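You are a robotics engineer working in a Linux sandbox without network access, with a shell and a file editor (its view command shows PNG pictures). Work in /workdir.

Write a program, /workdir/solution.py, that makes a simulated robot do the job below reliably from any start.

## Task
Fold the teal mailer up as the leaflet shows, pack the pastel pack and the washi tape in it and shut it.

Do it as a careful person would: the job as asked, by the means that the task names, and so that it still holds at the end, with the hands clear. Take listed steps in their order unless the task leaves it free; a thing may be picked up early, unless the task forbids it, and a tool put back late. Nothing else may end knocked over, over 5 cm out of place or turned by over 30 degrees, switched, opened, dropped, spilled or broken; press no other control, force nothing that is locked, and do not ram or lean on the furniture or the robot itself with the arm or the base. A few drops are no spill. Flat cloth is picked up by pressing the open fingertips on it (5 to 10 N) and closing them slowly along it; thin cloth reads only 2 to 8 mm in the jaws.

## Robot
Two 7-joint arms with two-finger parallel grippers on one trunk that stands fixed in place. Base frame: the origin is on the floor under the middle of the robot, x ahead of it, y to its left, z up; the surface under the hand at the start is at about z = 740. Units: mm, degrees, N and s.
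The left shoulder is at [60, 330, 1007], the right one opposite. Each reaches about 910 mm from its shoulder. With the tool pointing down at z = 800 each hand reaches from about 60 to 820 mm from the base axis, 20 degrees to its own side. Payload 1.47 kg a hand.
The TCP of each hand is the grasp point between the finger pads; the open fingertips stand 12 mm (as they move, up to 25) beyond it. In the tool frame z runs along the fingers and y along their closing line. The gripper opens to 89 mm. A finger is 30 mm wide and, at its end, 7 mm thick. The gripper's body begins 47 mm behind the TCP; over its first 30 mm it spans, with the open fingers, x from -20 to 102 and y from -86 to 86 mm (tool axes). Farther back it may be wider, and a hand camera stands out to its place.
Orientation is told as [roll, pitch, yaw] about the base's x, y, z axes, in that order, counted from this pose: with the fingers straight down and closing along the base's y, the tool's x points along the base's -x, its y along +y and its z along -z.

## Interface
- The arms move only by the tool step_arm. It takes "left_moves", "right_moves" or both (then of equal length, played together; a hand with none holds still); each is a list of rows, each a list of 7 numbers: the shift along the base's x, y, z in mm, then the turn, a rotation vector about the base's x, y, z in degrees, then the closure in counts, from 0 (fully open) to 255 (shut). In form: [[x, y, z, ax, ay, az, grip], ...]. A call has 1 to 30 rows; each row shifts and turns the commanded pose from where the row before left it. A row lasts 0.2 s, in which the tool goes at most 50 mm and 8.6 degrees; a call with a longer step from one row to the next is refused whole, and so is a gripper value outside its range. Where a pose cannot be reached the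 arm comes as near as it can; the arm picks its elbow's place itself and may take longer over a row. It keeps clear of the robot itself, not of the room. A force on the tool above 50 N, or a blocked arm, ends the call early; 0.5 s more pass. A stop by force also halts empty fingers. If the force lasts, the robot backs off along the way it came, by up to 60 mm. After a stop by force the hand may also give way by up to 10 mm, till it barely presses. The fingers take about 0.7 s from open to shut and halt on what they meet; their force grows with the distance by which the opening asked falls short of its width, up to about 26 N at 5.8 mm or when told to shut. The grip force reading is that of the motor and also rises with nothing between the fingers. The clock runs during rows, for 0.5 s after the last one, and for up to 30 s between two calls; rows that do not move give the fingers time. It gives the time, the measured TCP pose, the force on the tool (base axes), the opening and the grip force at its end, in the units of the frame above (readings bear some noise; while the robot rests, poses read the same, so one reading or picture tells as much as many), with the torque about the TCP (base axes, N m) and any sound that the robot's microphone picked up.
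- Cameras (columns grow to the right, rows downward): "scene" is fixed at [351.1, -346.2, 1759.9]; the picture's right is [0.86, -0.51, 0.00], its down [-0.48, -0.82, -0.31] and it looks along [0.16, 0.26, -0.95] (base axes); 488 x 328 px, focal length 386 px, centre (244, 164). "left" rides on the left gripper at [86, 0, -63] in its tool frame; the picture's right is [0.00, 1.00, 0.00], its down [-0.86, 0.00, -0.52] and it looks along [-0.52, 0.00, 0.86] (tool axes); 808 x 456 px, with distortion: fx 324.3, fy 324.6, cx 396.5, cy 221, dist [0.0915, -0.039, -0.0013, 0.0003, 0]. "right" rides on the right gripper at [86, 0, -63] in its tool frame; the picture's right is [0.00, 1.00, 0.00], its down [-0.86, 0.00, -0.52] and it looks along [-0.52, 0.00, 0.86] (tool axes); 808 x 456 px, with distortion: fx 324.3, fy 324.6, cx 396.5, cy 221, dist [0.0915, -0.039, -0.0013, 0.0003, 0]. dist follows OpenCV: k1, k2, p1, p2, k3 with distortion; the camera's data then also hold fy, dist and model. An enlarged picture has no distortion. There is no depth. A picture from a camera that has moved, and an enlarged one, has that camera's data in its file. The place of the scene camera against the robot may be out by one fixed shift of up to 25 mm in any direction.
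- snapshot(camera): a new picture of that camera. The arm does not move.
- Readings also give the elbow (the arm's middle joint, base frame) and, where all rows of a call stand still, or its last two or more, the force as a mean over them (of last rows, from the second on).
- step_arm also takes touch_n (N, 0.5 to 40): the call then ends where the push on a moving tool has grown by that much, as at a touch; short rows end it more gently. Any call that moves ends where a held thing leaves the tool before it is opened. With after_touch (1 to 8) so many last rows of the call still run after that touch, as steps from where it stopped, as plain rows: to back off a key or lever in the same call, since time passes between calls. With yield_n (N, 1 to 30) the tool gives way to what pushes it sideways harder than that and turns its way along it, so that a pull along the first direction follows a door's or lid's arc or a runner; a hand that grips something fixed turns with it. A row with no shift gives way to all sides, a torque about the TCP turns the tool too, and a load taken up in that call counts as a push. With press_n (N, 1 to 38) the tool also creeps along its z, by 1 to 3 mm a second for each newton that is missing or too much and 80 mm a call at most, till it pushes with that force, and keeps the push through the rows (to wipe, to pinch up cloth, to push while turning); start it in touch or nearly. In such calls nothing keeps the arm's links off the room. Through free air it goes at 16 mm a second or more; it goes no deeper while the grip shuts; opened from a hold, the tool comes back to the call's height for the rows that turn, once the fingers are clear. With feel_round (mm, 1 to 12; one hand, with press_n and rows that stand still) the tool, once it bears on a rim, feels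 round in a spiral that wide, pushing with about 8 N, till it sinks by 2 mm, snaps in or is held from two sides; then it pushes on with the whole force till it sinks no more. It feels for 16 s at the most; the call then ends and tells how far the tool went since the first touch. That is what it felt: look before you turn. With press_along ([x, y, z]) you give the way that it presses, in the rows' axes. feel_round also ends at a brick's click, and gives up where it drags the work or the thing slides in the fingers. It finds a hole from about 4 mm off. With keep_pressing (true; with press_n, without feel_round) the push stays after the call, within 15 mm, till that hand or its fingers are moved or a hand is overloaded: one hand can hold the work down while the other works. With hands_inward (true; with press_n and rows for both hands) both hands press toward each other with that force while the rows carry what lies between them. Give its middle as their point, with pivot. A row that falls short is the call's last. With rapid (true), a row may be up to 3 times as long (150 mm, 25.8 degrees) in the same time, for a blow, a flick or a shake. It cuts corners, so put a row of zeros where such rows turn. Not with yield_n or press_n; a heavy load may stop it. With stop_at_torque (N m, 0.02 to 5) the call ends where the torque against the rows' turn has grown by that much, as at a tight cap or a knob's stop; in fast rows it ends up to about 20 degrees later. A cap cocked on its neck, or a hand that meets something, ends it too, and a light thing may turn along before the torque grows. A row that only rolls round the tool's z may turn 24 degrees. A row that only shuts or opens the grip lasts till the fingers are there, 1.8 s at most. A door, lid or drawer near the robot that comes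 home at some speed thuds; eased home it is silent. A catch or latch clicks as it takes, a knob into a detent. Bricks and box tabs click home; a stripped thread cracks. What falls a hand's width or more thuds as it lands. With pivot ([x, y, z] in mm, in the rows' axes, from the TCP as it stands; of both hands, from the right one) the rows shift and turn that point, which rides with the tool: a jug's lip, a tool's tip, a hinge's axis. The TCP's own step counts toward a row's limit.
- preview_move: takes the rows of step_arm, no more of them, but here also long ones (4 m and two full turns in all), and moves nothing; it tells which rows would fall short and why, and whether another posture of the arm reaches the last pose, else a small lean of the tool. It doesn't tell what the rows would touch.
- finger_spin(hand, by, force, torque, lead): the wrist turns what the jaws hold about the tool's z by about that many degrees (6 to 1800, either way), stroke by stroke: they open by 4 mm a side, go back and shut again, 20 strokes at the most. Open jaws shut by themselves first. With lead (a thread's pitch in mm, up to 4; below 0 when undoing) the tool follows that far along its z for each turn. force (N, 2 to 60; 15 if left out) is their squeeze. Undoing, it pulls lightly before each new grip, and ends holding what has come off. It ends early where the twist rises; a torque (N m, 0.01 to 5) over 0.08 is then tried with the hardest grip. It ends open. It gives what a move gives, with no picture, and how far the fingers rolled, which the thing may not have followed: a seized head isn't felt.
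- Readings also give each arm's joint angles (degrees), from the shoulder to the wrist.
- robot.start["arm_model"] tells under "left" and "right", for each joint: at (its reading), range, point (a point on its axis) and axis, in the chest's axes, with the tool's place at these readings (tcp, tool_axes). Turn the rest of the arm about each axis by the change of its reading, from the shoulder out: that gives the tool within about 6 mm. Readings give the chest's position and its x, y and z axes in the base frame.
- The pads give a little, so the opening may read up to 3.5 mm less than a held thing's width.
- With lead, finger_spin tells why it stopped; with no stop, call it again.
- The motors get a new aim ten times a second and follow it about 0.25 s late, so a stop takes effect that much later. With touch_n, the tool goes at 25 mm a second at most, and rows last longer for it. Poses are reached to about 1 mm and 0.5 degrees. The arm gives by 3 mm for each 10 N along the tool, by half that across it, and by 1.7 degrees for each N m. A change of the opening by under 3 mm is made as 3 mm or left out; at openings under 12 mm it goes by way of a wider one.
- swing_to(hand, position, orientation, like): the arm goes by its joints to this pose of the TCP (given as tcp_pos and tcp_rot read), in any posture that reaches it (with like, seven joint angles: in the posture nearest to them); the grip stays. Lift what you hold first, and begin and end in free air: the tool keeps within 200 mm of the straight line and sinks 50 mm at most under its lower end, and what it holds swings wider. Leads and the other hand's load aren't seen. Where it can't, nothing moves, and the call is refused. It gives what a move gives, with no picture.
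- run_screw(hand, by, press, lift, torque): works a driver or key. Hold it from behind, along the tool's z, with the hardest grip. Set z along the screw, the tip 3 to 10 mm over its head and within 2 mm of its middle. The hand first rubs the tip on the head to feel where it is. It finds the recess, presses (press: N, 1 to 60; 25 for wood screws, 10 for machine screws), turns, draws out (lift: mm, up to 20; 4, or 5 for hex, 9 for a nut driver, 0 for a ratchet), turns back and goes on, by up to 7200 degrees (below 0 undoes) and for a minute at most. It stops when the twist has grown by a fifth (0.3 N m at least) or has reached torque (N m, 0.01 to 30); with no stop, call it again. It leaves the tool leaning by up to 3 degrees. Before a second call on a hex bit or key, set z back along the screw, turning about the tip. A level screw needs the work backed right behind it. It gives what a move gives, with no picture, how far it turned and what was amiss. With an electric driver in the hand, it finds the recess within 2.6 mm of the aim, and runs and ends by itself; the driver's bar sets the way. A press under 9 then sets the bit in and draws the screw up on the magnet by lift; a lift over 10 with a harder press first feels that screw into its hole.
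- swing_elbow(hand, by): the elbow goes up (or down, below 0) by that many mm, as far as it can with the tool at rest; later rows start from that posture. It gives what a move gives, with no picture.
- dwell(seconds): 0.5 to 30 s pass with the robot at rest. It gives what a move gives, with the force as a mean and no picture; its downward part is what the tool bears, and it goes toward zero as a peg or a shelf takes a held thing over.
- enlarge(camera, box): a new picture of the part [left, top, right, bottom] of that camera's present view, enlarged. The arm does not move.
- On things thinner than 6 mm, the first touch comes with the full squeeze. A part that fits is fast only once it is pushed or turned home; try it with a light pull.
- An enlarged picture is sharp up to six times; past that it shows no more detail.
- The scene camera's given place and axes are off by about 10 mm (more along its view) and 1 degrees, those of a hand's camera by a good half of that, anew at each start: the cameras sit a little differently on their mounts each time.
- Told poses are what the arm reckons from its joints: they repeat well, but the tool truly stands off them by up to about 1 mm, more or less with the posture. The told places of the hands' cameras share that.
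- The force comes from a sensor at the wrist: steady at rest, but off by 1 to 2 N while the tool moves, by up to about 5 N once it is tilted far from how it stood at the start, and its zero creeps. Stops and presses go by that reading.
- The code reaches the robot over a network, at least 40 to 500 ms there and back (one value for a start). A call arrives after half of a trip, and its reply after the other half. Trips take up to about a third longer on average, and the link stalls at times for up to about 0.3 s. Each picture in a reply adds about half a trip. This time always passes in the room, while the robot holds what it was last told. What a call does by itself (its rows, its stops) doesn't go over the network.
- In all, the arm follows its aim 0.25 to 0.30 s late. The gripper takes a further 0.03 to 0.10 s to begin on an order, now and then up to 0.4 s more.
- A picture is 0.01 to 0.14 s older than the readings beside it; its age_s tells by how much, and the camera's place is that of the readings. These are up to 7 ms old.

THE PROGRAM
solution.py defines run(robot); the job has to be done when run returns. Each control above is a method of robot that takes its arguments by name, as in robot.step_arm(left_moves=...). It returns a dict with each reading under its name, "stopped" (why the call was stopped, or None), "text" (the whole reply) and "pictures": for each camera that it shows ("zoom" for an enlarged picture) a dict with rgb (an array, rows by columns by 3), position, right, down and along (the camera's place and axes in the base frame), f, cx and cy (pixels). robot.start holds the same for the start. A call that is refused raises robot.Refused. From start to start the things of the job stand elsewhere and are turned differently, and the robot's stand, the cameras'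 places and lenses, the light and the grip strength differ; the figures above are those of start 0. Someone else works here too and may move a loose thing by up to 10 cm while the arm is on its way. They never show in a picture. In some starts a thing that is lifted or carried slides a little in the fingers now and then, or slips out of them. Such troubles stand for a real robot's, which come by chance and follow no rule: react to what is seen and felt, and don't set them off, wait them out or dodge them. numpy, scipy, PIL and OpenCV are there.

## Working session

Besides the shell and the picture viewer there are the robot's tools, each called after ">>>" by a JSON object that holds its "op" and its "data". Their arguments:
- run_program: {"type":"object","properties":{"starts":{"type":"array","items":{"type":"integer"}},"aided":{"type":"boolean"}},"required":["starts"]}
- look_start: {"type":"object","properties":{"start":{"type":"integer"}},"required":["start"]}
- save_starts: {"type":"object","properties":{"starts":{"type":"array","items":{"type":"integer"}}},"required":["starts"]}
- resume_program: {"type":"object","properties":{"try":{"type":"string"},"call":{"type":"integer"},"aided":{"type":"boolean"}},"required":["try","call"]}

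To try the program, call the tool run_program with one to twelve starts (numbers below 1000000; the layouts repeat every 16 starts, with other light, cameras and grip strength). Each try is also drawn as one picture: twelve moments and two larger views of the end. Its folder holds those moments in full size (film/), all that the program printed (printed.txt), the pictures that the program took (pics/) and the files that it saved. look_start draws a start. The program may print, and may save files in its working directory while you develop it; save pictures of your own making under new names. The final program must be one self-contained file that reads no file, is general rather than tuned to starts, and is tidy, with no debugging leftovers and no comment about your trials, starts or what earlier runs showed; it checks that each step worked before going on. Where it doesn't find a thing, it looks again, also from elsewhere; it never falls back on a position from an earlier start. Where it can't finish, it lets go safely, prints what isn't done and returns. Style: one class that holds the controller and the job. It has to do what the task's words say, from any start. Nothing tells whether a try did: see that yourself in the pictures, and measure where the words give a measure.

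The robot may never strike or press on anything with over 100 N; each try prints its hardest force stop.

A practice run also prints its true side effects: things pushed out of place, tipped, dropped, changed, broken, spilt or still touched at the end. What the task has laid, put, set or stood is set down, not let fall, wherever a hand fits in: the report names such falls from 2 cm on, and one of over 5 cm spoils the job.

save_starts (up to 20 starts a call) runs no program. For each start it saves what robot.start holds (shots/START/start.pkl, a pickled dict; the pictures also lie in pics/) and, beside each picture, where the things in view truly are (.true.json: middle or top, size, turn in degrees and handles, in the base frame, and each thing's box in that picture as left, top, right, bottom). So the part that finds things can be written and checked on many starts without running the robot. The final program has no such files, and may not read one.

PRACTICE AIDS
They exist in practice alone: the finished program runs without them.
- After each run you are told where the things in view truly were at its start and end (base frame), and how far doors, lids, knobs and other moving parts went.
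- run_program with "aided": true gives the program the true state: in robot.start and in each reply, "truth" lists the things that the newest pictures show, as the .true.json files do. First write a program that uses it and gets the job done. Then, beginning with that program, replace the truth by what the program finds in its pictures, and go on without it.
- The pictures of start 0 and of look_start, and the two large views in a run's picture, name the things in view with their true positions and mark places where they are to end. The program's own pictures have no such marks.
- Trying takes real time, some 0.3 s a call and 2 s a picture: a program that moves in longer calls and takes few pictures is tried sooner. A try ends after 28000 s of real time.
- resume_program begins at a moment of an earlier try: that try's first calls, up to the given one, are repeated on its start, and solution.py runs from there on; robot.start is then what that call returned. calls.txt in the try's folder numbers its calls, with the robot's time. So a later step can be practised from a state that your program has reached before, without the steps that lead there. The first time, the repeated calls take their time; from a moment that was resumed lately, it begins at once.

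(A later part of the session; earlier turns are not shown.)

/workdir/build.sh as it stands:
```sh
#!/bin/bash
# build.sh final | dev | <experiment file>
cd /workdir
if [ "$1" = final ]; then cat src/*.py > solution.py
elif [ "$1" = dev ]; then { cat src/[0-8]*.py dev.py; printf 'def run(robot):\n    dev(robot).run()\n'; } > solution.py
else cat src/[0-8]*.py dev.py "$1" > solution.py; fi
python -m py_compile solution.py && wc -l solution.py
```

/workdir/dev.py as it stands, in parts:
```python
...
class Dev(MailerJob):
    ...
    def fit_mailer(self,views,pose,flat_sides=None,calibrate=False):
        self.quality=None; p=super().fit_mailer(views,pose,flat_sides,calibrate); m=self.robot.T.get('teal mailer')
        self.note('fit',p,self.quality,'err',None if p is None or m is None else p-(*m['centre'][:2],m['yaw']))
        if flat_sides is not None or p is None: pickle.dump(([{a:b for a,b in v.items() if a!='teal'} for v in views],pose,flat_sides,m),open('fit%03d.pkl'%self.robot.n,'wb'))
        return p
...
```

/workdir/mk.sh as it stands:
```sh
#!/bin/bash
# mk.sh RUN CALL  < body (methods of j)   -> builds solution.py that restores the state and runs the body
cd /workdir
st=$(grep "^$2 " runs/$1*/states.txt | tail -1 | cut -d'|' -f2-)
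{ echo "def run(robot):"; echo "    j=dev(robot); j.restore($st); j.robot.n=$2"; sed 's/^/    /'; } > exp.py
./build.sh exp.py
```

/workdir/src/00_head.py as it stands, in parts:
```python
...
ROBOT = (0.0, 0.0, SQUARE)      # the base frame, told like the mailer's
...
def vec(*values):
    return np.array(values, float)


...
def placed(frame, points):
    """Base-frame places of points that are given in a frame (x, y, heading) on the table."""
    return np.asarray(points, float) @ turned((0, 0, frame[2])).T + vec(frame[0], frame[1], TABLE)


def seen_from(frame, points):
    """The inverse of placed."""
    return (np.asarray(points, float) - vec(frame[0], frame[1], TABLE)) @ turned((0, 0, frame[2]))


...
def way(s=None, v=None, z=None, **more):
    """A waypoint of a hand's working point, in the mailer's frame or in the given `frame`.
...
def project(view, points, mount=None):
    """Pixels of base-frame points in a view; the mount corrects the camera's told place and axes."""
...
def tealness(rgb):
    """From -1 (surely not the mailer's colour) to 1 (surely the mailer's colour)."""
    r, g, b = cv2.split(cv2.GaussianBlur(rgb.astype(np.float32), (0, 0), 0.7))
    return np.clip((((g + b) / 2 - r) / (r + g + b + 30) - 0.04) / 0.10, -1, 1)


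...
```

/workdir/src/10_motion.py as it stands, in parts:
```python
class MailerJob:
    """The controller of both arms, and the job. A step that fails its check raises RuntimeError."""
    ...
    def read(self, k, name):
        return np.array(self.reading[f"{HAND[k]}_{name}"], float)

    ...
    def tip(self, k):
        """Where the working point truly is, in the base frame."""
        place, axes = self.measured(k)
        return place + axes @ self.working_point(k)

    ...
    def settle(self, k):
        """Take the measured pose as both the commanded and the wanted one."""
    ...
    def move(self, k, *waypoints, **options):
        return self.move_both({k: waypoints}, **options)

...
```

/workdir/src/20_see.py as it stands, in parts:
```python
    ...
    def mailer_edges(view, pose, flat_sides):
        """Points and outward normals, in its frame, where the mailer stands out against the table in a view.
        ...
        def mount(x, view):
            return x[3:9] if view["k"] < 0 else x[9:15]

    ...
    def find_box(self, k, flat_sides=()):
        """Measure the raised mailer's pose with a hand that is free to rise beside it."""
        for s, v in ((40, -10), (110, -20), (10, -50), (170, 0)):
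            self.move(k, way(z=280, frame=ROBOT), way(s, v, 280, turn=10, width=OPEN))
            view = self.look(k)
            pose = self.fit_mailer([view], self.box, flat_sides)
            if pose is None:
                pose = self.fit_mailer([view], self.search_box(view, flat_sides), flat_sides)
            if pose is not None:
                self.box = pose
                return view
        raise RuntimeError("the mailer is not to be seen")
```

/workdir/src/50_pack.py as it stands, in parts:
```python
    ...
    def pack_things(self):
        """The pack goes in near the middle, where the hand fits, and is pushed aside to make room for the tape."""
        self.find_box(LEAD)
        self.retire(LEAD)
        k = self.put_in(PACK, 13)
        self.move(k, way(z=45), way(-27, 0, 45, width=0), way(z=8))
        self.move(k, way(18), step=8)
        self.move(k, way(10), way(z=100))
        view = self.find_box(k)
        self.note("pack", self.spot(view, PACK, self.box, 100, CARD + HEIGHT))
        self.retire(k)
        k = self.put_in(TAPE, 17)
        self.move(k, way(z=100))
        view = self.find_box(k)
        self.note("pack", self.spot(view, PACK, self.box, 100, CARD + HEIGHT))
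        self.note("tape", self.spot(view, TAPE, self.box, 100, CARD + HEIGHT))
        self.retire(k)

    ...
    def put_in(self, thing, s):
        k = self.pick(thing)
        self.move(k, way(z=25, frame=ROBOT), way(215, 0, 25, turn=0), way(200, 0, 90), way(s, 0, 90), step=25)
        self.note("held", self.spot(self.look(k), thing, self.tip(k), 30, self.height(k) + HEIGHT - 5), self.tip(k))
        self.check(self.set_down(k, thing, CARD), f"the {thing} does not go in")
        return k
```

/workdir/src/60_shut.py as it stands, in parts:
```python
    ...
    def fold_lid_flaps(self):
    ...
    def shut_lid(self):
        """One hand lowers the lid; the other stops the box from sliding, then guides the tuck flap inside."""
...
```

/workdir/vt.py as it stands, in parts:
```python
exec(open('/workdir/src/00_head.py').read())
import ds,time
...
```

```bash
cd /workdir && cut -c1-230 $(ls -d runs/* | tail -1)/log.txt | tail -n +80
```

```text
84 t186 crease:735<fold_ear:748 L 115,50,28 F-0.4,-0.2,-0.8 w0.0 q141,-123,22,-6 | d2,1,-1 lbe=84
   note crease [-0.7  0.8  0.2]
85 t187 fold_ear:749<step:1027 L 190,50,75 F-0.3,-0.0,-0.5 w0.0 q126,-119,35,-9 | d2,1,-1
86 t188 raise_side:756<step:1027 R 65,-62,66 F0.1,-0.2,-0.8 w2.7 q16,12,40,108 | d1,-9,0 tilt31 fw=58
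87 t191 raise_side:757<step:1027 L 205,-51,14 F-0.4,-2.4,0.3 w0.0 q116,-114,24,-37 | d4,-4,-2 tilt31
88 t193 raise_side:758<step:1027 R 65,-61,3 F0.2,0.4,0.9 w3.1 q16,12,28,107 | d1,2,0 fw=89 liw=7 low=13 lwt=8
89 t194 raise_side:759<step:1027 L 105,-0,86 F0.8,-0.4,-0.5 w0.0 q130,-110,25,-20 | d1,1,0 lbe=88 liw=4 low=86 lwt=4
90 t196 raise_side:760<step:1027 L 80,0,85 F3.7,-0.5,0.2 w0.0 q135,-111,22,-17 | d4,2,-1 lbe=94 lfe=93 liw=12 low=90 lwt=30
91 t199 wait:309<raise_side:761 | d3,2,-1
92 t200 raise_side:762<step:1027 L 189,-0,150 F-0.4,0.1,-0.1 w0.0 q98,-92,47,-24 | d1,1,0 lfe=90 liw=1 low=48 lwt=14
93 t202 fold_box:656<step:1027 R 66,-60,3 F0.7,-0.1,0.0 w2.7 q18,12,6,127 | d3,3,-1 fw=75
94 t203 jaws:306<release_front:726 R 65,-61,4 F-0.1,0.1,-0.1 w39.9 q18,12,6,127 | d2,2,-1 fw=69
95 t205 release_front:728<fold_box:657 R 164,-77,90 F0.1,-0.2,-0.7 w39.9 q20,-2,28,104 | d2,2,-1 lbe=84
96 t206 gather_ears:766<fold_box:658 R 97,6,74 F-0.2,-0.6,-0.7 w74.8 q21,2,41,114 | d2,2,-1
97 t207 gather_ears:768<fold_box:658 R 97,7,68 F0.2,-0.5,2.6 w75.2 q21,2,39,114 | d2,2,-1
98 t209 gather_ears:768<fold_box:658 R 97,4,65 F0.0,0.0,5.0 w60.5 q21,2,39,114 | d2,2,-1 bw=71
99 t210 gather_ears:768<fold_box:658 R 97,2,60 F0.7,-0.2,5.1 w45.1 q21,2,39,114 | d2,2,-1 bw=80 fw=77
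100 t212 gather_ears:768<fold_box:658 R 97,2,55 F0.9,-0.0,5.0 w33.2 q21,2,38,114 | d2,2,-1 bw=87 fw=83
101 t212 gather_ears:768<fold_box:658 R 97,2,49 F0.5,-0.7,9.0 w24.4 q21,2,36,115 | d2,2,-1 bw=90 fw=89 l=-3
102 t219 roll_side:775<step:1027 L 96,-5,96 F0.5,0.3,0.2 w60.1 q146,-111,52,-126 R 97,1,49 F0.3,-0.7,7.0 w24.4 q21,2,37,114 | d2,2,-1 lbe=90 liw=4 low=90 lwt=19
103 t221 roll_side:775<step:1027 L 44,-5,41 F-0.2,-0.2,2.5 w60.9 q162,-122,50,-115 R 96,1,48 F0.2,-1.1,6.9 w24.4 q21,2,37,114 | d2,2,-1 liw=16 lwt=99
104 t222 roll_side:777<step:1027 L 69,-6,16 F-2.7,0.1,-0.1 w40.3 q167,-121,63,-108 R 96,2,48 F0.2,-1.9,7.5 w24.4 q21,2,37,114 | d2,2,-1 liw=57
105 t224 roll_side:779<step:1027 L 81,-5,22 F-3.3,-0.9,0.6 w28.3 q165,-120,63,-109 R 96,2,48 F-0.4,-0.5,6.8 w24.4 q21,2,37,114 | d-1,3,-1 liw=76 lwt=88
106 t225 roll_side:783<step:1027 L 92,-6,24 F2.2,-1.7,-0.5 w9.7 q155,-116,53,-112 R 96,2,48 F0.4,-0.4,6.3 w24.4 q21,2,37,114 | d1,3,-1 liw=109 lwt=71
107 t227 roll_side:785<step:1027 L 91,-3,15 F5.0,-2.0,13.9 w9.7 q156,-118,51,-111 R 96,2,48 F-0.2,-0.5,6.3 w24.4 q21,2,37,114 | d2,4,-1 liw=100 lwt=80 #heard: click, click
108 t229 jaws:306<roll_side:789 L 74,-3,15 F-0.1,-0.2,0.1 w39.7 q156,-117,51,-111 R 96,2,48 F0.2,-0.7,6.5 w24.4 q21,2,37,114 | d2,3,-1
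109 t230 roll_side:790<step:1027 L 74,-6,91 F-0.6,-0.7,-0.2 w39.7 q149,-107,58,-116 R 96,2,48 F0.3,-1.3,7.3 w24.4 q21,2,37,114 | d2,3,-1
110 t232 roll_side:791<step:1027 L 92,-6,66 F4.3,-4.9,18.9 w0.0 q151,-110,56,-114 R 96,2,48 F-0.0,-0.5,6.4 w24.4 q21,2,37,114 | d2,3,-1 liw=92 lwt=88
111 t233 roll_side:792<step:1027 L 94,-5,111 F-0.1,-0.1,0.3 w0.0 q147,-104,60,-117 R 96,2,48 F0.2,-0.4,6.3 w24.4 q21,2,37,114 | d2,4,-1
112 t235 fold_box:660<step:1027 R 221,0,150 F-0.3,-0.4,-0.2 w23.1 q13,-4,53,98 | d2,4,0
113 t237 find_box:494<fold_box:661 L 40,-10,281 F-0.5,0.1,0.1 w88.8 q157,-101,83,-110 | d2,4,0
   note fit [496.2 -46.7 -93.2] (48, np.int64(69), array([18., 30.])) err [12.2 -1.7 -3.2]
115 t243 swing:318<fold_box:662 L 200,-60,247 F-0.3,0.0,0.1 w88.8 q51,-25,67,115 | d-1,-12,3
116 t246 hold_front:720<fold_box:663 L 55,-61,3 F-0.5,0.1,0.2 w39.9 q54,-17,34,108 | d-1,-12,3
117 t247 jaws:306<hold_front:722 L 55,-62,2 F-0.3,-0.3,0.2 w2.7 q54,-17,33,108 | d0,-1,0 l=-1
118 t248 raise_side:756<step:1027 L 55,-62,66 F-0.2,-0.4,-0.5 w2.7 q56,-19,43,113 | d0,-1,0
119 t252 raise_side:757<step:1027 R 206,-50,13 F-1.4,-2.3,-0.2 w0.0 q21,-32,60,-63 | d-2,5,2
120 t254 raise_side:758<step:1027 L 55,-61,3 F0.5,0.3,1.4 w3.1 q54,-16,33,108 | d0,1,0 riw=7 row=13 rwt=8
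121 t256 raise_side:759<step:1027 R 105,1,86 F1.1,-0.3,0.1 w0.0 q29,-26,55,-43 | d0,-0,0 rbe=89 riw=4 row=87 rwt=4
122 t257 raise_side:760<step:1027 R 80,1,86 F3.6,0.6,0.7 w0.0 q31,-24,53,-42 | d-2,1,0 rfe=90 riw=11 row=90 rwt=30
123 t260 wait:309<raise_side:761 | d-2,1,0
124 t262 raise_side:762<step:1027 R 190,1,151 F-0.3,0.6,-0.6 w0.0 q21,-32,65,-38 | d1,-0,-1 riw=1 rwt=14
125 t268 roll_side:775<step:1027 R 96,-4,95 F1.2,0.4,0.3 w60.1 q41,-20,44,-158 | d0,-1,-1 riw=4 rwt=20
126 t270 roll_side:775<step:1027 R 44,-4,41 F-0.2,0.2,2.8 w60.5 q45,-19,37,-157 | d0,-0,0 riw=16 rwt=99
127 t272 roll_side:777<step:1027 R 69,-5,16 F-2.2,-0.8,0.9 w40.3 q49,-22,41,-147 | d1,-0,0 riw=55
128 t273 roll_side:779<step:1027 R 82,-4,21 F-2.0,-0.5,-0.4 w27.3 q49,-22,41,-148 | d3,-0,0 riw=81 rwt=84
129 t275 roll_side:783<step:1027 R 92,-4,24 F2.6,0.3,-1.3 w9.2 q42,-18,35,-159 | d0,-0,0 riw=109 rwt=71
130 t277 roll_side:785<step:1027 R 91,-2,16 F4.8,-3.2,14.9 w9.7 q41,-17,33,-159 | d-1,1,0 riw=100 rwt=80 #heard: click, click
131 t279 jaws:306<roll_side:789 R 75,-2,17 F0.1,-0.3,0.3 w39.7 q41,-17,33,-159 | d1,-0,0
132 t280 roll_side:790<step:1027 R 75,-4,91 F-0.6,-0.8,-0.2 w39.7 q42,-18,44,-155 | d1,-0,0
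133 t282 roll_side:791<step:1027 R 92,-3,66 F1.6,-5.6,16.2 w0.0 q41,-17,40,-157 | d0,-0,0 riw=94 rwt=86
134 t284 roll_side:792<step:1027 R 94,-4,110 F0.1,-0.2,0.0 w0.0 q41,-17,48,-154 | d1,-0,0
135 t286 fold_box:666<step:1027 R 231,-20,160 F-0.2,0.2,-0.6 w0.0 q32,-24,55,-165 | d1,-0,0
136 t287 jaws:306<release_front:726 L 55,-61,3 F-0.3,-0.3,-0.1 w39.9 q54,-16,33,108 | d0,-0,0
137 t289 release_front:728<fold_box:667 L 154,-62,90 F-0.1,0.2,-0.1 w39.9 q49,-23,45,106 | d0,-0,0
138 t296 find_box:494<pack_things:870 L 68,-22,292 F-0.1,-0.3,0.1 w88.4 q57,-23,76,-77 | d0,-0,0
139 t298 find_box:494<pack_things:870 L 40,-9,280 F0.0,0.1,0.0 w88.4 q51,-15,76,-137 | d0,-0,0
   note fit [509.  -49.8 -93.2] (52, np.int64(55), array([24., 28.])) err [13.  -2.8 -0.2]
141 t300 retire:888<pack_things:871 L 260,-30,279 F-0.5,0.0,-0.1 w88.4 q39,-23,72,-156 | d-2,-13,0
142 t303 pick:822<put_in:891 L 433,-2,129 F-0.1,-0.1,0.1 w88.4 q30,-37,49,-114 | d-2,-13,0
143 t306 pick:823<put_in:891 L 433,-3,45 F-0.4,0.1,-0.1 w88.4 q26,-32,37,-121 | d-2,-13,0
145 t307 pick:833<put_in:891 L 435,-1,28 F-0.2,-0.3,0.3 w72.5 q24,-31,36,-121 | d-2,-13,0
146 t308 feel_down:313<pick:834 L 434,-0,8 F0.2,-0.1,0.3 w72.5 q24,-30,34,-124 | d-2,-13,0
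147 t310 jaws:306<pick:835 L 434,-0,4 F0.2,-0.2,0.3 w50.0 q24,-30,34,-124 | d-2,-13,0
148 t315 put_in:892<pack_things:872 L 13,1,91 F0.0,0.1,-0.5 w50.0 q45,-7,53,-146 | d25,-10,-9 pack@-13,-3,96/-180/0
   note held [513.2 -39.4  86.9] [510.3 -36.7 830.5]
150 t321 feel_down:313<set_down:844 L 13,0,11 F-0.4,-0.4,-0.3 w50.0 q45,-6,43,-148 | d24,-9,-9 pack@-12,-3,16/-180/0
151 t322 jaws:306<set_down:847 L 13,0,12 F-0.2,-0.2,0.0 w57.1 q45,-6,43,-148 | d22,-8,-9 pack@-14,-3,12/-180/0
152 t324 pack_things:873<step:1027 L -26,1,8 F-0.1,-0.2,-0.5 w0.0 q46,-5,46,-143 | d23,-5,-9 pack@-12,1,12/-180/0
153 t326 pack_things:874<step:1027 L 19,0,8 F-0.3,-0.2,0.0 w0.0 q44,-6,42,-148 | d2,-3,-9 pack@-57,2,12/178/0
154 t327 pack_things:875<step:1027 L 11,0,99 F-0.0,-0.3,-0.1 w0.0 q44,-6,54,-146 | d2,-3,-9
155 t329 find_box:494<pack_things:876 L 41,-10,280 F-0.3,-0.3,0.1 w88.8 q44,-8,77,-137 | d2,-3,-9
   note fit [ 518.5  -56.2 -101.3] (45, np.int64(56), array([17., 28.])) err [12.5 -4.2  0.7]
   note pack [515.    6.4  84.9]
157 t332 retire:888<pack_things:878 L 260,-30,280 F-0.4,-0.3,-0.3 w88.8 q30,-16,74,-159 | d-2,-13,-1
158 t333 pick:822<put_in:891 R 272,87,130 F-0.2,-0.1,0.2 w88.4 q26,-28,50,-155 | d-2,-13,-1
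159 t335 pick:823<put_in:891 R 273,86,45 F0.0,0.0,0.0 w88.4 q23,-24,38,-160 | d-2,-13,-1
161 t336 pick:833<put_in:891 R 272,87,28 F-0.1,-0.1,0.0 w68.5 q22,-24,37,-161 | d-2,-13,-1
162 t338 feel_down:313<pick:834 R 272,87,8 F0.4,-0.2,0.3 w68.5 q23,-24,34,-163 | d-2,-13,-1
163 t339 jaws:306<pick:835 R 272,87,3 F0.5,-0.2,0.3 w46.8 q23,-24,34,-163 | d-2,-13,-1
164 t344 put_in:892<pack_things:879 R 18,-1,90 F0.0,-0.2,0.0 w46.8 q42,-14,48,-143 | d-35,-14,8 pack@-93,-25,12/-166/0 tape@18,-2,96/39/0
   note held [518.  -72.9  -0.1] [514.3 -73.7 830.2]
166 t347 feel_down:313<set_down:844 R 18,-0,57 F0.1,-0.4,0.6 w46.8 q41,-13,43,-144 | d-35,-14,8 tape@18,-1,63/39/0
```

```bash
cd /workdir && ls runs/047_start22/ && cat > fv.py <<'EOF'
import sys,pickle,numpy as np,cv2
exec(''.join(open(f'src/{n}').read() for n in sorted(__import__('os').listdir('src')) if n[0]!='9'))
class R: start=None
def job(mounts=None):
    j=MailerJob.__new__(MailerJob); j.mount={-1:np.zeros(6),1:np.zeros(6)}; return j
def load(f):
    views,pose,flat,m=pickle.load(open(f,'rb'))
    for v in views: v['teal']=tealness(v['rgb'])
    return views,pose,flat,m
if __name__=='__main__':
    ims=[]
    for f in sys.argv[1:]:
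        views,pose,flat,m=load(f); v=views[0]; j=job(); j.mount[v['k']]=v['mount']
        T=np.array([*m['centre'][:2],m['yaw']]); p=j.fit_mailer(views,pose,flat); print(f,T,p,j.quality)
        im=cv2.resize(v['rgb'],None,fx=1.5,fy=1.5,interpolation=cv2.INTER_CUBIC).copy()
        for P,c in((T,(255,255,0)),(p,(255,0,0))):
            if P is None: continue
            pts,n=j.mailer_edges(v,P,flat)
            for q in project(v,placed(P,pts)): cv2.circle(im,tuple(np.int32((q+.5)*1.5-.5+.5)),1,c,-1)
        ims.append(im)
    cv2.imwrite('tmp.png',np.vstack(ims)[...,::-1])
EOF
python fv.py runs/047_start22/fit11*.pkl runs/047_start22/fit14*.pkl
```

```text
calls.txt
film
film.png
fit114.pkl
fit140.pkl
fit156.pkl
log.txt
pics
printed.txt
solution.py
states.txt
runs/047_start22/fit114.pkl [484. -45. -90.] [496.20468982 -46.74572971 -93.23926332] (48, np.int64(69), array([18., 30.]))
runs/047_start22/fit140.pkl [496. -47. -93.] [508.98235544 -49.82844047 -93.22597003] (52, np.int64(55), array([24., 28.]))
```

View /workdir/tmp.png

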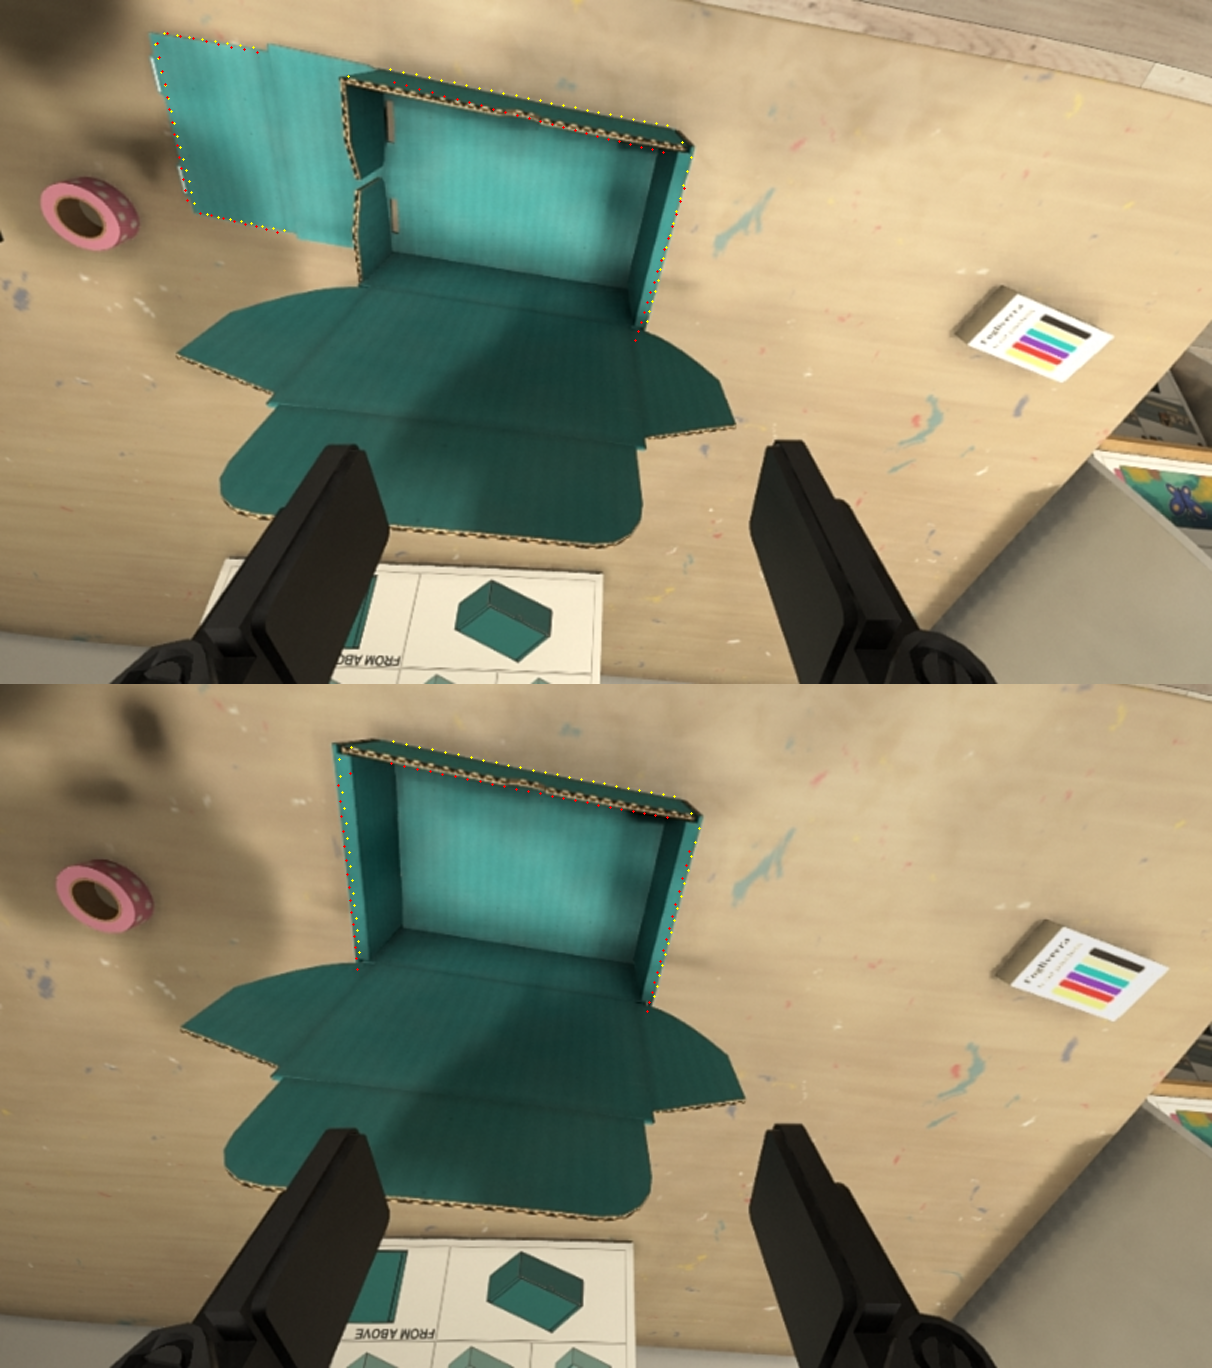

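```bash
cd /workdir && python - <<'EOF'
p='src/00_head.py'; s=open(p).read()
s=s.replace('''    """From -1 (surely not the mailer's colour) to 1 (surely the mailer's colour)."""
    r, g, b = cv2.split(cv2.GaussianBlur(rgb.astype(np.float32), (0, 0), 0.7))
    return np.clip((((g + b) / 2 - r) / (r + g + b + 30) - 0.04) / 0.10, -1, 1)
''','''    """From -1 (surely not the mailer) to 1 (surely the mailer), with its brown cut edges bridged."""
    r, g, b = cv2.split(cv2.GaussianBlur(rgb.astype(np.float32), (0, 0), 0.7))
    teal = np.clip((((g + b) / 2 - r) / (r + g + b + 30) - 0.04) / 0.10, -1, 1)
    return cv2.morphologyEx(teal, cv2.MORPH_CLOSE, cv2.getStructuringElement(cv2.MORPH_ELLIPSE, (9, 9)))
''')
open(p,'w').write(s)
p='src/20_see.py'; s=open(p).read()
s=s.replace("((40, -10), (110, -20), (10, -50), (170, 0))","((40, -35), (110, -45), (10, -70), (170, -10))")
open(p,'w').write(s)
p='src/50_pack.py'; s=open(p).read()
s=s.replace("""        self.move(k, way(z=25, frame=ROBOT), way(215, 0, 25, turn=0), way(200, 0, 90), way(s, 0, 90), step=25)
""","""        aside = max(k * seen_from(self.box, self.tip(k))[0], 275)
        self.move(k, way(z=25, frame=ROBOT), way(aside), way(275, 4, turn=0), way(220), way(200, 4, 90), way(s), step=25)
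""")
s=s.replace("way(-27, 0, 45, width=0)","way(-27, 4, 45, width=0)")
open(p,'w').write(s)
EOF
python fv.py runs/047_start22/fit1*.pkl; cat ds.py; sed -n 1,30p vt2.py | cut -c1-200
```

```text
runs/047_start22/fit114.pkl [484. -45. -90.] [485.88226399 -45.13344379 -90.32292964] (62, np.int64(71), array([22., 40.]))
runs/047_start22/fit140.pkl [496. -47. -93.] [497.25272531 -49.10463268 -93.26217505] (54, np.int64(56), array([24., 30.]))
runs/047_start22/fit156.pkl [ 506.  -52. -102.] [ 506.82978263  -53.97203192 -101.46923813] (53, np.int64(55), array([24., 29.]))
import pickle,glob,numpy as np
S=[16,17,18,20,21,23,24,25,26,29,30,31]
def load(s): return pickle.load(open(f'/workdir/runs/044_start{s}/look.pkl','rb'))
from vt import *
import pickle
def hues(rgb):
    r,g,b=cv2.split(rgb.astype(np.float32)); t=r+g+b+60
    return cv2.merge([(r-g)/t,(b-g)/t,.15*np.log(t/600)])
def pinkness(rgb):
    r,g,b=cv2.split(rgb.astype(np.float32)); return np.clip((r+b-2*g)/(r+g+b+30),0.0,.12)
def pattern(item):
    if item=='pack':
        y,x=np.mgrid[-48:49,-24:25]; t=np.full((*x.shape,3),(245,240,225),np.uint8)
        for o,c in STRIPES: t[(abs(x-o)<3)&(abs(y+7)<25.5)]=c
        return hues(cv2.GaussianBlur(t,(0,0),1))
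    y,x=np.mgrid[-32:33,-32:33]; return cv2.GaussianBlur(np.float32(abs(np.hypot(x,y)-19.5)<4.5),(0,0),1)
def find(view,item,centre,radius,z=18):
    img=(hues if item=='pack' else pinkness)(view['rgb']); T=pattern(item); half=(T.shape[1]//2,T.shape[0]//2)
    n=int(radius/2); m=top(view,img,centre,(2*n,2*n),2,z); C=[]
    for a in(range(0,360,10) if item=='pack' else (0,)):
        w=cv2.warpAffine(m,cv2.getRotationMatrix2D((n,n),a,1),m.shape[1::-1])
        w+=np.random.default_rng(0).normal(0,.004,w.shape).astype(np.float32)
        _,sc,_,ij=cv2.minMaxLoc(cv2.matchTemplate(w,T[::2,::2],cv2.TM_CCOEFF_NORMED))
        C.append((sc,*placed((*centre,a),(*(2*(np.array(ij)-n)+half),0))[:2],a))
    def cost(p): return -cv2.matchTemplate(top(view,img,p[:2],half,1,z,p[2]),T,cv2.TM_CCOEFF_NORMED)[0,0]
    p=np.array(max(C)[1:]); r=minimize(cost,p,method='Nelder-Mead',options=dict(initial_simplex=p+np.vstack([np.zeros(3),2*np.eye(3)]),xatol=.2,fatol=1e-3))
    return r.x,-r.fun
if __name__=='__main__':
  M=pickle.load(open('mounts.pkl','rb'))
  for s in ds.S:
    d=ds.load(s); V=[dict(mkview(v['pic'],M[s][v['hand']]),hand=v['hand']) for v in d['views']]; o=[]; t0=time.time()
    for item,name,k in(('pack','pastel pack',0),('tape','washi tape',1)):
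        T=d['T1'][name]; tr=vec(*T['centre'][:2],T['yaw'])
```

```bash
cd /workdir && cut -c1-30 runs/047_start22/states.txt | tail -2; ./mk.sh 047 137 <<'EOF'
j.pack_things(); j.fold_lid_flaps(); j.shut_lid()
EOF
```

```text
124 roll_side (1,) | {'box': [
137 pack_things () | {'box': [
1038 solution.py
```

>>> {"op": "resume_program", "data": {"try": "047_start22", "call": 137, "aided": true}}

```text
start 22: the program crashed; ended at 468 s after 75 calls; force stops 0; side effects: none; picture: runs/048_start22/film.png
truly, at the start (base frame, mm): teal mailer middle [578.0, 28.0, 741.0], turned -54.0 degrees; pastel pack middle [531.0, 381.0, 749.0], turned 167.0 degrees; teal mailer inside top [582.0, 30.0, 743.0], turned -54.0 degrees; washi tape middle [543.0, -285.0, 749.0], turned -82.0 degrees; teal mailer right front ear middle [577.0, -125.0, 741.0], turned to -0.0 degrees (shut 90.0, open 0.0); teal mailer front wall middle [504.0, -27.0, 741.0], turned to 0.0 degrees (shut 90.0, open 0.0); teal mailer left inner wall middle [460.0, 189.0, 741.0], turned to 0.0 degrees (shut 90.0, open 0.0); teal mailer left wall top middle [481.0, 161.0, 741.0], turned to 0.0 degrees (shut 90.0, open 0.0); teal mailer left outer wall middle [501.0, 133.0, 741.0], turned to 0.0 degrees (shut 90.0, open 0.0); teal mailer left front ear middle [432.0, 72.0, 741.0], turned to -0.0 degrees (shut 90.0, open 0.0); teal mailer left back ear middle [580.0, 181.0, 741.0], turned to 0.0 degrees (shut 90.0, open 0.0); teal mailer right outer wall middle [656.0, -77.0, 741.0], turned to 0.0 degrees (shut 90.0, open 0.0); teal mailer right wall top middle [676.0, -105.0, 741.0], turned to 0.0 degrees (shut 90.0, open 0.0); teal mailer right inner wall middle [697.0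, -132.0, 741.0], turned to 0.0 degrees (shut 90.0, open 0.0); teal mailer left lid wing middle [662.0, 227.0, 741.0], turned to 0.0 degrees (shut 90.0, open 0.0); teal mailer back wall middle [654.0, 83.0, 741.0], turned to -0.0 degrees (shut 90.0, open 0.0)
truly, at the end (base frame, mm): teal mailer middle [493.0, -58.0, 741.0], turned -96.0 degrees; pastel pack middle [499.0, 5.0, 752.0], turned 86.0 degrees; teal mailer inside top [497.0, -58.0, 743.0], turned -96.0 degrees; washi tape middle [495.0, -77.0, 752.0], turned -57.0 degrees; teal mailer left wall top middle [503.0, 37.0, 805.0], turned to 87.8 degrees (shut 90.0, open 0.0); teal mailer left lid wing middle [498.0, 30.0, 803.0], turned to 88.6 degrees (shut 90.0, open 0.0); teal mailer tuck flap middle [439.0, -52.0, 817.0], turned to 102.4 degrees (shut 90.0, open 0.0); teal mailer left outer wall middle [503.0, 40.0, 773.0], turned to 89.6 degrees (shut 90.0, open 0.0); teal mailer left inner wall middle [503.0, 33.0, 774.0], turned to 91.6 degrees (shut 90.0, open 0.0); teal mailer right wall top middle [483.0, -153.0, 805.0], turned to 85.6 degrees (shut 90.0, open 0.0); teal mailer lid middle [498.0, -58.0, 825.0], turned to 70.0 degrees (shut 90.0, open 0.0); teal mailer right lid wing middle [480.0, -144.0, 803.0], turned to 90.6 degrees (shut 90.0, open 0.0); teal mailer front wall middle [432.0, -52.0, 773.0], turned to 89.9 degrees (shut 90.0, open 0.0); teal mailer right outer wall middle [483.0, -156.0, 773.0], turned to 89.6 degrees (shut 90.0, open 0.0); teal mailer right inner wall middle [484.0, -149.0, 774.0], turned to 93.8 degrees (shut 90.0, open 0.0); teal mailer right back ear middle [517.0, -156.0, 772.0], turned to 89.5 degrees (shut 90.0, open 0.0)
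truly, parts that move: teal mailer right front ear turns from 90 (shut) to 0 (open) degrees: -0 at the start, -0 to 153.7 on the way, 89.5 at the end; teal mailer front wall turns from 90 (shut) to 0 (open) degrees: 0 at the start, -31.6 to 121.5 on the way, 89.9 at the end; teal mailer left inner wall turns from 90 (shut) to 0 (open) degrees: 0 at the start, 0 to 109.2 on the way, 91.6 at the end; teal mailer left wall top turns from 90 (shut) to 0 (open) degrees: 0 at the start, 0 to 99.3 on the way, 87.8 at the end; teal mailer left outer wall turns from 90 (shut) to 0 (open) degrees: 0 at the start, -2.3 to 90.5 on the way, 89.6 at the end; teal mailer left front ear turns from 90 (shut) to 0 (open) degrees: -0 at the start, -0 to 157.3 on the way, 89.5 at the end; teal mailer left back ear turns from 90 (shut) to 0 (open) degrees: 0 at the start, 0 to 147.8 on the way, 89.5 at the end; teal mailer right outer wall turns from 90 (shut) to 0 (open) degrees: 0 at the start, -0.9 to 90.4 on the way, 89.6 at the end
Traceback (most recent call last):
  File "solution.py", line 1038, in run
    j.pack_things(); j.fold_lid_flaps(); j.shut_lid()
                                         ~~~~~~~~~~^^
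  File "solution.py", line 1029, in step
    return getattr(MailerJob,name)(self,*a,**k)
           ~~~~~~~~~~~~~~~~~~~~~~~^^^^^^^^^^^^^
  File "solution.py", line 957, in shut_lid
    self.check(z is not None and z < 69, "the lid does not stay shut")
    ~~~~~~~~~~^^^^^^^^^^^^^^^^^^^^^^^^^^^^^^^^^^^^^^^^^^^^^^^^^^^^^^^^
  File "solution.py", line 328, in check
    raise RuntimeError(trouble)
RuntimeError: the lid does not stay shut
```

```bash
cd /workdir && cut -c1-230 $(ls -d runs/* | tail -1)/log.txt
```

```text
138 t296 find_box:495<pack_things:871 L 68,-41,291 F-0.4,-0.2,0.3 w88.4 q51,-15,75,-74 | d0,-0,0 fw=90 lbe=90 lfe=90 liw=91 low=90 lwt=88 rbe=90 rfe=90 riw=94 row=90 rwt=86 pack@-429,11,9/-100/0 tape@289,69,9/12/0
139 t298 find_box:495<pack_things:871 L 40,-34,279 F0.0,0.4,-0.2 w88.4 q48,-9,75,-134 | d0,-0,0
   note fit [497.6 -49.  -93.2] (54, np.int64(55), array([24., 30.])) err [ 1.6 -2.  -0.2]
141 t300 retire:889<pack_things:872 L 260,-30,279 F-0.2,-0.2,-0.3 w88.4 q35,-18,72,-155 | d-2,-2,0 bw=90
142 t303 pick:823<put_in:892 L 434,10,129 F-0.5,-0.3,0.1 w88.4 q21,-28,49,-113 | d-2,-2,0
143 t304 pick:824<put_in:892 L 434,9,44 F-0.2,0.2,0.5 w88.4 q22,-29,37,-120 | d-2,-2,0
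145 t306 pick:834<put_in:892 L 434,11,27 F-0.2,-0.2,0.3 w72.5 q21,-28,36,-121 | d-2,-2,0
146 t308 feel_down:314<pick:835 L 433,11,7 F-0.3,-0.1,0.1 w72.5 q20,-26,33,-122 | d-2,-2,0
147 t309 jaws:307<pick:836 L 434,11,2 F0.2,-0.1,0.2 w50.0 q20,-26,33,-122 | d-2,-2,0
148 t316 put_in:894<pack_things:873 L 13,4,88 F-0.1,-0.1,-0.6 w50.0 q41,-2,52,-144 | d10,-1,-3 pack@-13,1,95/-180/0
   note held [506.8 -39.   86.9] [502.5 -35.8 828.4]
150 t321 feel_down:314<set_down:845 L 13,5,5 F0.0,0.1,0.3 w50.0 q42,-3,42,-145 | d11,-1,-3 pack@-13,2,12/-180/0
151 t322 jaws:307<set_down:848 L 13,5,6 F-0.3,0.0,0.1 w57.1 q42,-3,42,-145 | d11,-1,-3
152 t324 pack_things:874<step:1029 L -27,3,8 F0.2,-0.0,0.2 w0.0 q43,-1,45,-141 | d11,-0,-3
153 t326 pack_things:875<step:1029 L 17,3,8 F-0.1,-0.3,0.0 w0.0 q41,-2,42,-145 | d7,-0,-3 pack@-55,2,12/179/0
154 t328 pack_things:876<step:1029 L 10,3,100 F-0.1,-0.3,-0.5 w0.0 q41,-1,54,-143 | d7,-0,-3
155 t330 find_box:495<pack_things:877 L 40,-35,279 F-0.0,-0.5,0.1 w88.8 q43,-3,75,-134 | d7,-0,-3
   note fit [499.1 -57.4 -96. ] (54, np.int64(55), array([24., 30.])) err [ 2.1 -1.4 -0. ]
   note pack [504.4   6.2  86.4]
157 t332 retire:889<pack_things:879 L 259,-31,280 F-0.5,-0.3,0.1 w88.8 q29,-13,73,-156 | d-1,-2,0
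158 t334 pick:823<put_in:892 R 276,82,130 F-0.3,0.5,-0.2 w88.4 q26,-28,50,-155 | d-1,-2,0
159 t335 pick:824<put_in:892 R 276,81,46 F-0.1,-0.2,0.4 w88.4 q23,-24,38,-161 | d-1,-2,0
161 t336 pick:834<put_in:892 R 275,81,28 F0.3,-0.3,0.2 w68.5 q22,-23,37,-161 | d-1,-2,0
162 t338 feel_down:314<pick:835 R 275,81,8 F0.0,-0.3,0.3 w68.5 q23,-24,35,-163 | d-1,-2,0
163 t340 jaws:307<pick:836 R 275,81,4 F-0.1,-0.3,0.4 w46.8 q23,-24,35,-163 | d-1,-2,0
164 t345 put_in:894<pack_things:880 R 18,4,90 F0.5,-0.2,-0.1 w46.8 q22,8,47,-141 | d-1,-2,0 tape@18,3,95/39/0
   note held [504.1 -74.5   1. ] [500.8 -75.4 829.8]
166 t350 feel_down:314<set_down:845 R 18,4,7 F0.2,-0.1,0.2 w46.8 q24,5,35,-140 | d-1,-1,0 tape@17,3,12/39/0
167 t352 jaws:307<set_down:848 R 17,4,8 F0.1,-0.1,0.2 w53.5 q24,5,35,-140 | d-1,-1,0
168 t353 pack_things:881<step:1029 R 18,3,99 F-0.3,-0.3,-0.4 w53.5 q22,7,48,-141 | d-1,-1,0
169 t355 find_box:495<pack_things:882 R 40,-36,279 F0.4,-0.3,-0.4 w88.8 q21,9,73,-133 | d-1,-1,0
   note fit [499.4 -55.7 -95.8] (54, np.int64(55), array([24., 30.])) err [1.4 0.3 0.2]
   note pack [504.2   6.3  86.5]
   note tape [500.3 -75.8   0.4]
171 t358 retire:889<pack_things:885 R 260,-31,280 F-0.2,-0.1,-0.4 w88.8 q11,-7,73,-159 | d0,-1,-0
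172 t364 swing:319<fold_lid_flaps:903 L 260,-30,268 F-0.2,-0.2,0.0 w88.8 q44,-27,71,102 | d0,-1,-0
173 t370 swing:319<fold_lid_flaps:904 R 260,-30,267 F-0.0,-0.5,-0.2 w88.8 q55,-44,74,116 | d0,-1,-0
174 t374 fold_lid_flaps:905<step:1029 L 71,62,131 F-0.2,-0.2,-0.5 w50.8 q42,-28,64,60 | d0,-1,-0
175 t376 jaws:307<fold_lid_flaps:906 L 69,62,130 F0.1,0.4,-0.6 w2.7 q42,-28,64,60 | d1,-0,-0
176 t382 crease:733<fold_tuck:922 R 19,31,150 F0.6,-2.5,4.4 w0.0 q65,-41,59,114 | d2,1,-0 tf=147
177 t385 wait:310<crease:734 | d2,1,-0
178 t388 crease:736<fold_tuck:922 R 21,27,200 F0.2,-0.1,-0.3 w0.0 q66,-42,66,116 | d2,-0,-0 tf=86
   note crease [-2.6  0.1  3.5]
179 t389 fold_tuck:923<fold_lid_flaps:908 R 181,-0,241 F-0.1,-0.0,0.2 w0.0 q65,-48,69,117 | d2,-0,-0
180 t396 crease:733<fold_wing:930 R 72,14,119 F2.0,0.1,-0.5 w0.0 q103,-100,24,0 | d-1,-2,-1 rlw=121
181 t397 crease:733<fold_wing:930 R 54,33,118 F2.7,-1.5,-0.6 w0.0 q109,-101,23,0 | d1,2,1 rlw=158 tape@20,6,12/40/0
182 t401 wait:310<crease:734 | d1,2,1
183 t403 crease:736<fold_wing:930 R 106,32,119 F-0.7,0.2,-0.5 w0.0 q101,-101,30,-2 | d2,-0,-0 rlw=91
   note crease [-2.2 -3.3  0.3]
184 t404 fold_wing:931<fold_lid_flaps:909 R 190,32,150 F-0.3,0.2,-0.9 w0.0 q87,-96,45,-3 | d1,-0,-0
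185 t408 fold_lid_flaps:910<step:1029 R 190,-71,151 F-0.1,0.3,-0.1 w0.0 q43,-31,50,112 | d1,-0,-0
186 t410 hold_front:721<fold_lid_flaps:911 R 55,-61,4 F0.5,-0.0,0.0 w39.9 q54,-25,30,107 | d1,-0,-0
187 t411 jaws:307<hold_front:723 R 55,-62,3 F0.6,-0.3,0.2 w2.7 q54,-25,30,107 | d1,-0,-0
188 t412 jaws:307<fold_lid_flaps:912 L 70,62,131 F-0.1,0.0,-0.2 w50.8 q42,-28,64,60 | d1,-0,-0
189 t414 fold_lid_flaps:913<step:1029 L 151,61,211 F0.1,0.1,-0.3 w50.8 q38,-35,74,63 | d1,-0,-0
190 t420 crease:733<fold_wing:930 L 59,27,118 F1.5,-0.9,-0.3 w0.0 q31,-19,68,-44 | d3,1,-0 llw=142 pack@-59,1,12/-178/0
191 t421 crease:733<fold_wing:930 L 54,34,118 F1.2,-1.0,-1.1 w0.0 q31,-18,68,-43 | d3,1,-0 llw=152 l=-2
192 t425 wait:310<crease:734 | d3,1,-0
193 t427 crease:736<fold_wing:930 L 107,33,118 F-0.4,-0.2,-0.9 w0.0 q28,-22,73,-46 | d1,-0,-0 llw=87
   note crease [-0.7  1.3  0.1]
194 t429 fold_wing:931<fold_lid_flaps:914 L 191,33,150 F-0.3,0.3,-0.7 w0.0 q21,-26,82,-46 | d1,-0,-0
195 t430 jaws:307<release_front:727 R 56,-62,3 F0.5,-0.1,-0.2 w39.9 q54,-25,30,107 | d1,-0,-0
196 t432 release_front:729<fold_lid_flaps:915 R 155,-62,91 F0.1,-0.3,-0.1 w39.9 q49,-34,45,112 | d1,-0,-0
197 t436 shut_lid:941<step:1029 R -0,96,145 F0.3,-0.1,0.1 w50.0 q52,-33,64,21 | d1,-0,-0
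198 t441 shut_lid:942<step:1029 L -0,-67,14 F-0.4,1.3,-0.1 w0.0 q38,18,41,52 | d1,-0,-0
199 t443 shut_lid:944<step:1029 R 0,12,114 F0.0,1.9,1.7 w50.0 q63,-35,53,27 | d2,-2,-0 l=51 pack@-61,-4,12/-178/0 tape@21,1,12/39/0
200 t445 shut_lid:945<step:1029 L 1,-105,91 F-0.6,1.2,-0.2 w0.0 q38,22,39,41 | d2,-3,-0
201 t446 shut_lid:946<step:1029 R 0,8,107 F-0.0,1.1,2.0 w50.0 q63,-35,51,27 | d3,-3,-0 l=56
202 t448 shut_lid:947<step:1029 L 1,-54,92 F-0.4,-0.9,-0.3 w0.0 q35,19,36,38 | d3,-4,-0 tf=113
203 t449 shut_lid:948<step:1029 R -0,4,100 F1.0,1.0,5.8 w50.4 q63,-34,50,27 | d3,-4,-0 l=62
204 t451 shut_lid:949<step:1029 L 131,-99,150 F-0.2,0.4,-0.2 w0.0 q36,2,31,-42 | d3,-4,-0 l=64 tf=104
205 t453 shut_lid:950<step:1029 R -1,-2,77 F5.5,-7.5,31.2 w53.1 q62,-33,48,26 | d3,-4,-0 l=80 tf=98
206 t457 wait:310<shut_lid:951 R -1,-1,77 F5.3,-5.1,29.9 w53.1 q62,-33,48,26 | d3,-4,-0
207 t458 shut_lid:952<step:1029 R 0,-3,97 F-0.1,0.1,0.7 w48.7 q63,-33,49,28 | d3,-6,-0 l=67 tf=103 pack@-60,-7,12/-178/0 tape@22,-2,12/39/0 #stopped in row 5 (right hand): the held thing left the tool; the commanded pose is now th
208 t460 shut_lid:952<step:1029 L 130,-100,150 F-0.2,0.6,-0.1 w0.0 q36,2,31,-41 R 0,-3,110 F0.6,0.2,-0.3 w48.7 q63,-34,51,29 | d3,-6,-0
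209 t463 wait:310<shut_lid:953 | d3,-6,-0
210 t464 shut_lid:954<step:1029 R 0,-30,110 F0.2,0.0,0.1 w48.7 q66,-34,49,32 | d3,-6,-0
211 t465 feel_down:314<shut_lid:955 R 0,-30,105 F0.4,-0.2,-0.2 w48.7 q66,-33,49,32 | d3,-6,-0 l=70
212 t468 shut_lid:956<step:1029 R 200,-30,199 F-0.2,-0.1,0.2 w48.7 q57,-42,63,28 | d3,-6,-0
```

```bash
cd /workdir && ls runs/048_start22/film/ && python - <<'EOF'
from PIL import Image
im=Image.open('runs/048_start22/film.png'); print(im.size)
EOF
```

```text
00_0s.png
01_29s.png
02_54s.png
03_71s.png
04_96s.png
05_128s.png
06_162s.png
07_207s.png
08_260s.png
09_316s.png
10_396s.png
11_468s.png
(1280, 1000)
```

View /workdir/runs/048_start22/film.png

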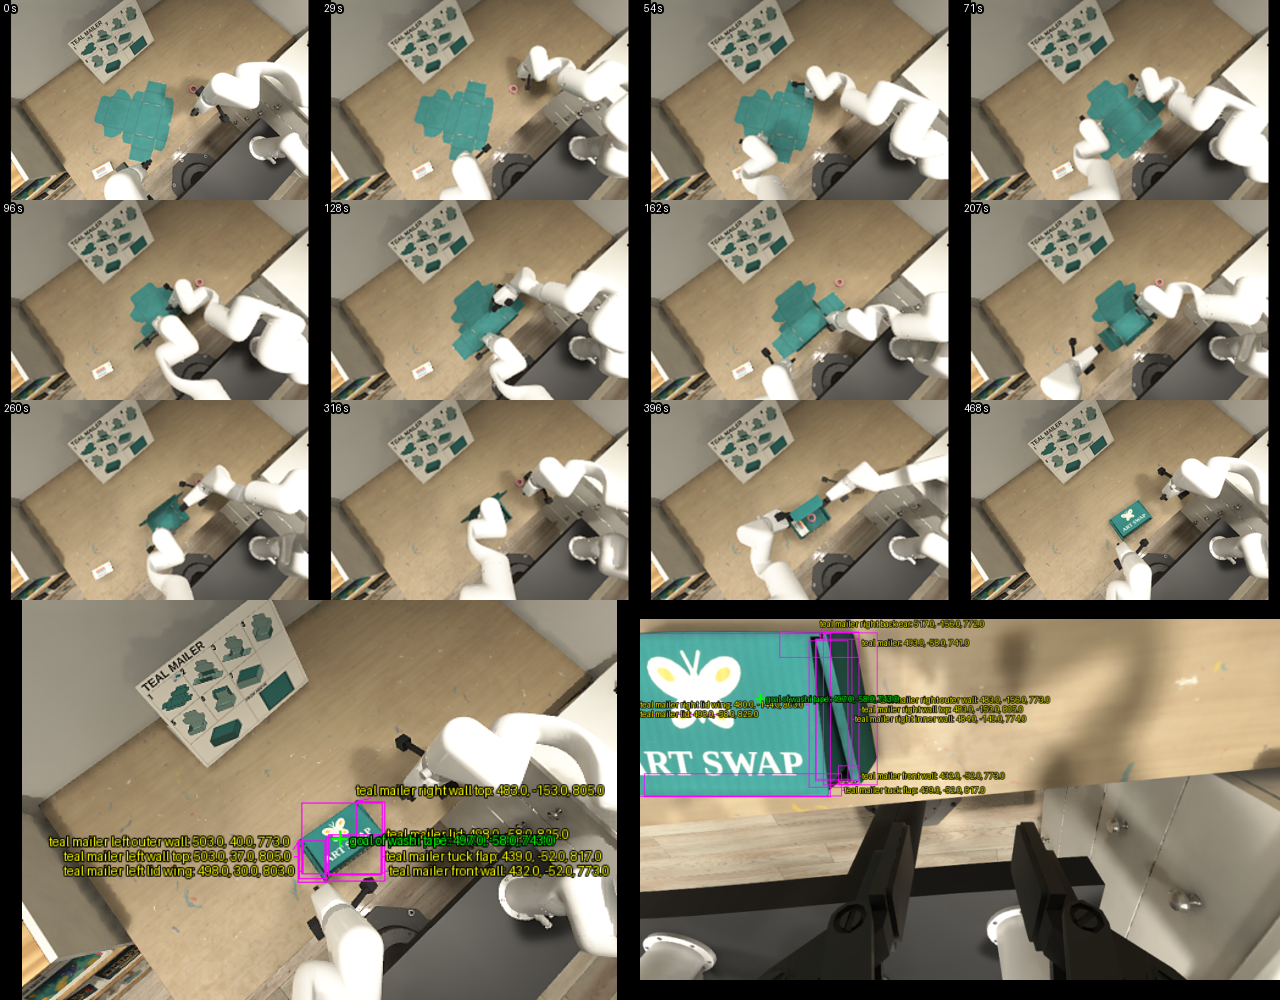

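```bash
cd /workdir && ./mk.sh 047 137 <<'EOF'
j.robot.n=147; j.box=vec(497.6,-49,-93.2); k=-1; j.grip[k].update(width=50,squeeze=True,deep=0); j.goal[k][3]=80; j.settle(k)
j.move(k, way(z=25, frame=ROBOT), way(275, 4, turn=0))
for w in (way(220), way(200, 4, 90), way(170),way(140),way(110),way(80),way(50),way(13)):
    j.move(k,w,step=25)
    if w['s'] in(170,110): j.robot.snapshot(camera='left')
j.robot.snapshot(camera='left');j.robot.snapshot(camera='right')
EOF
```

```text
1043 solution.py
```

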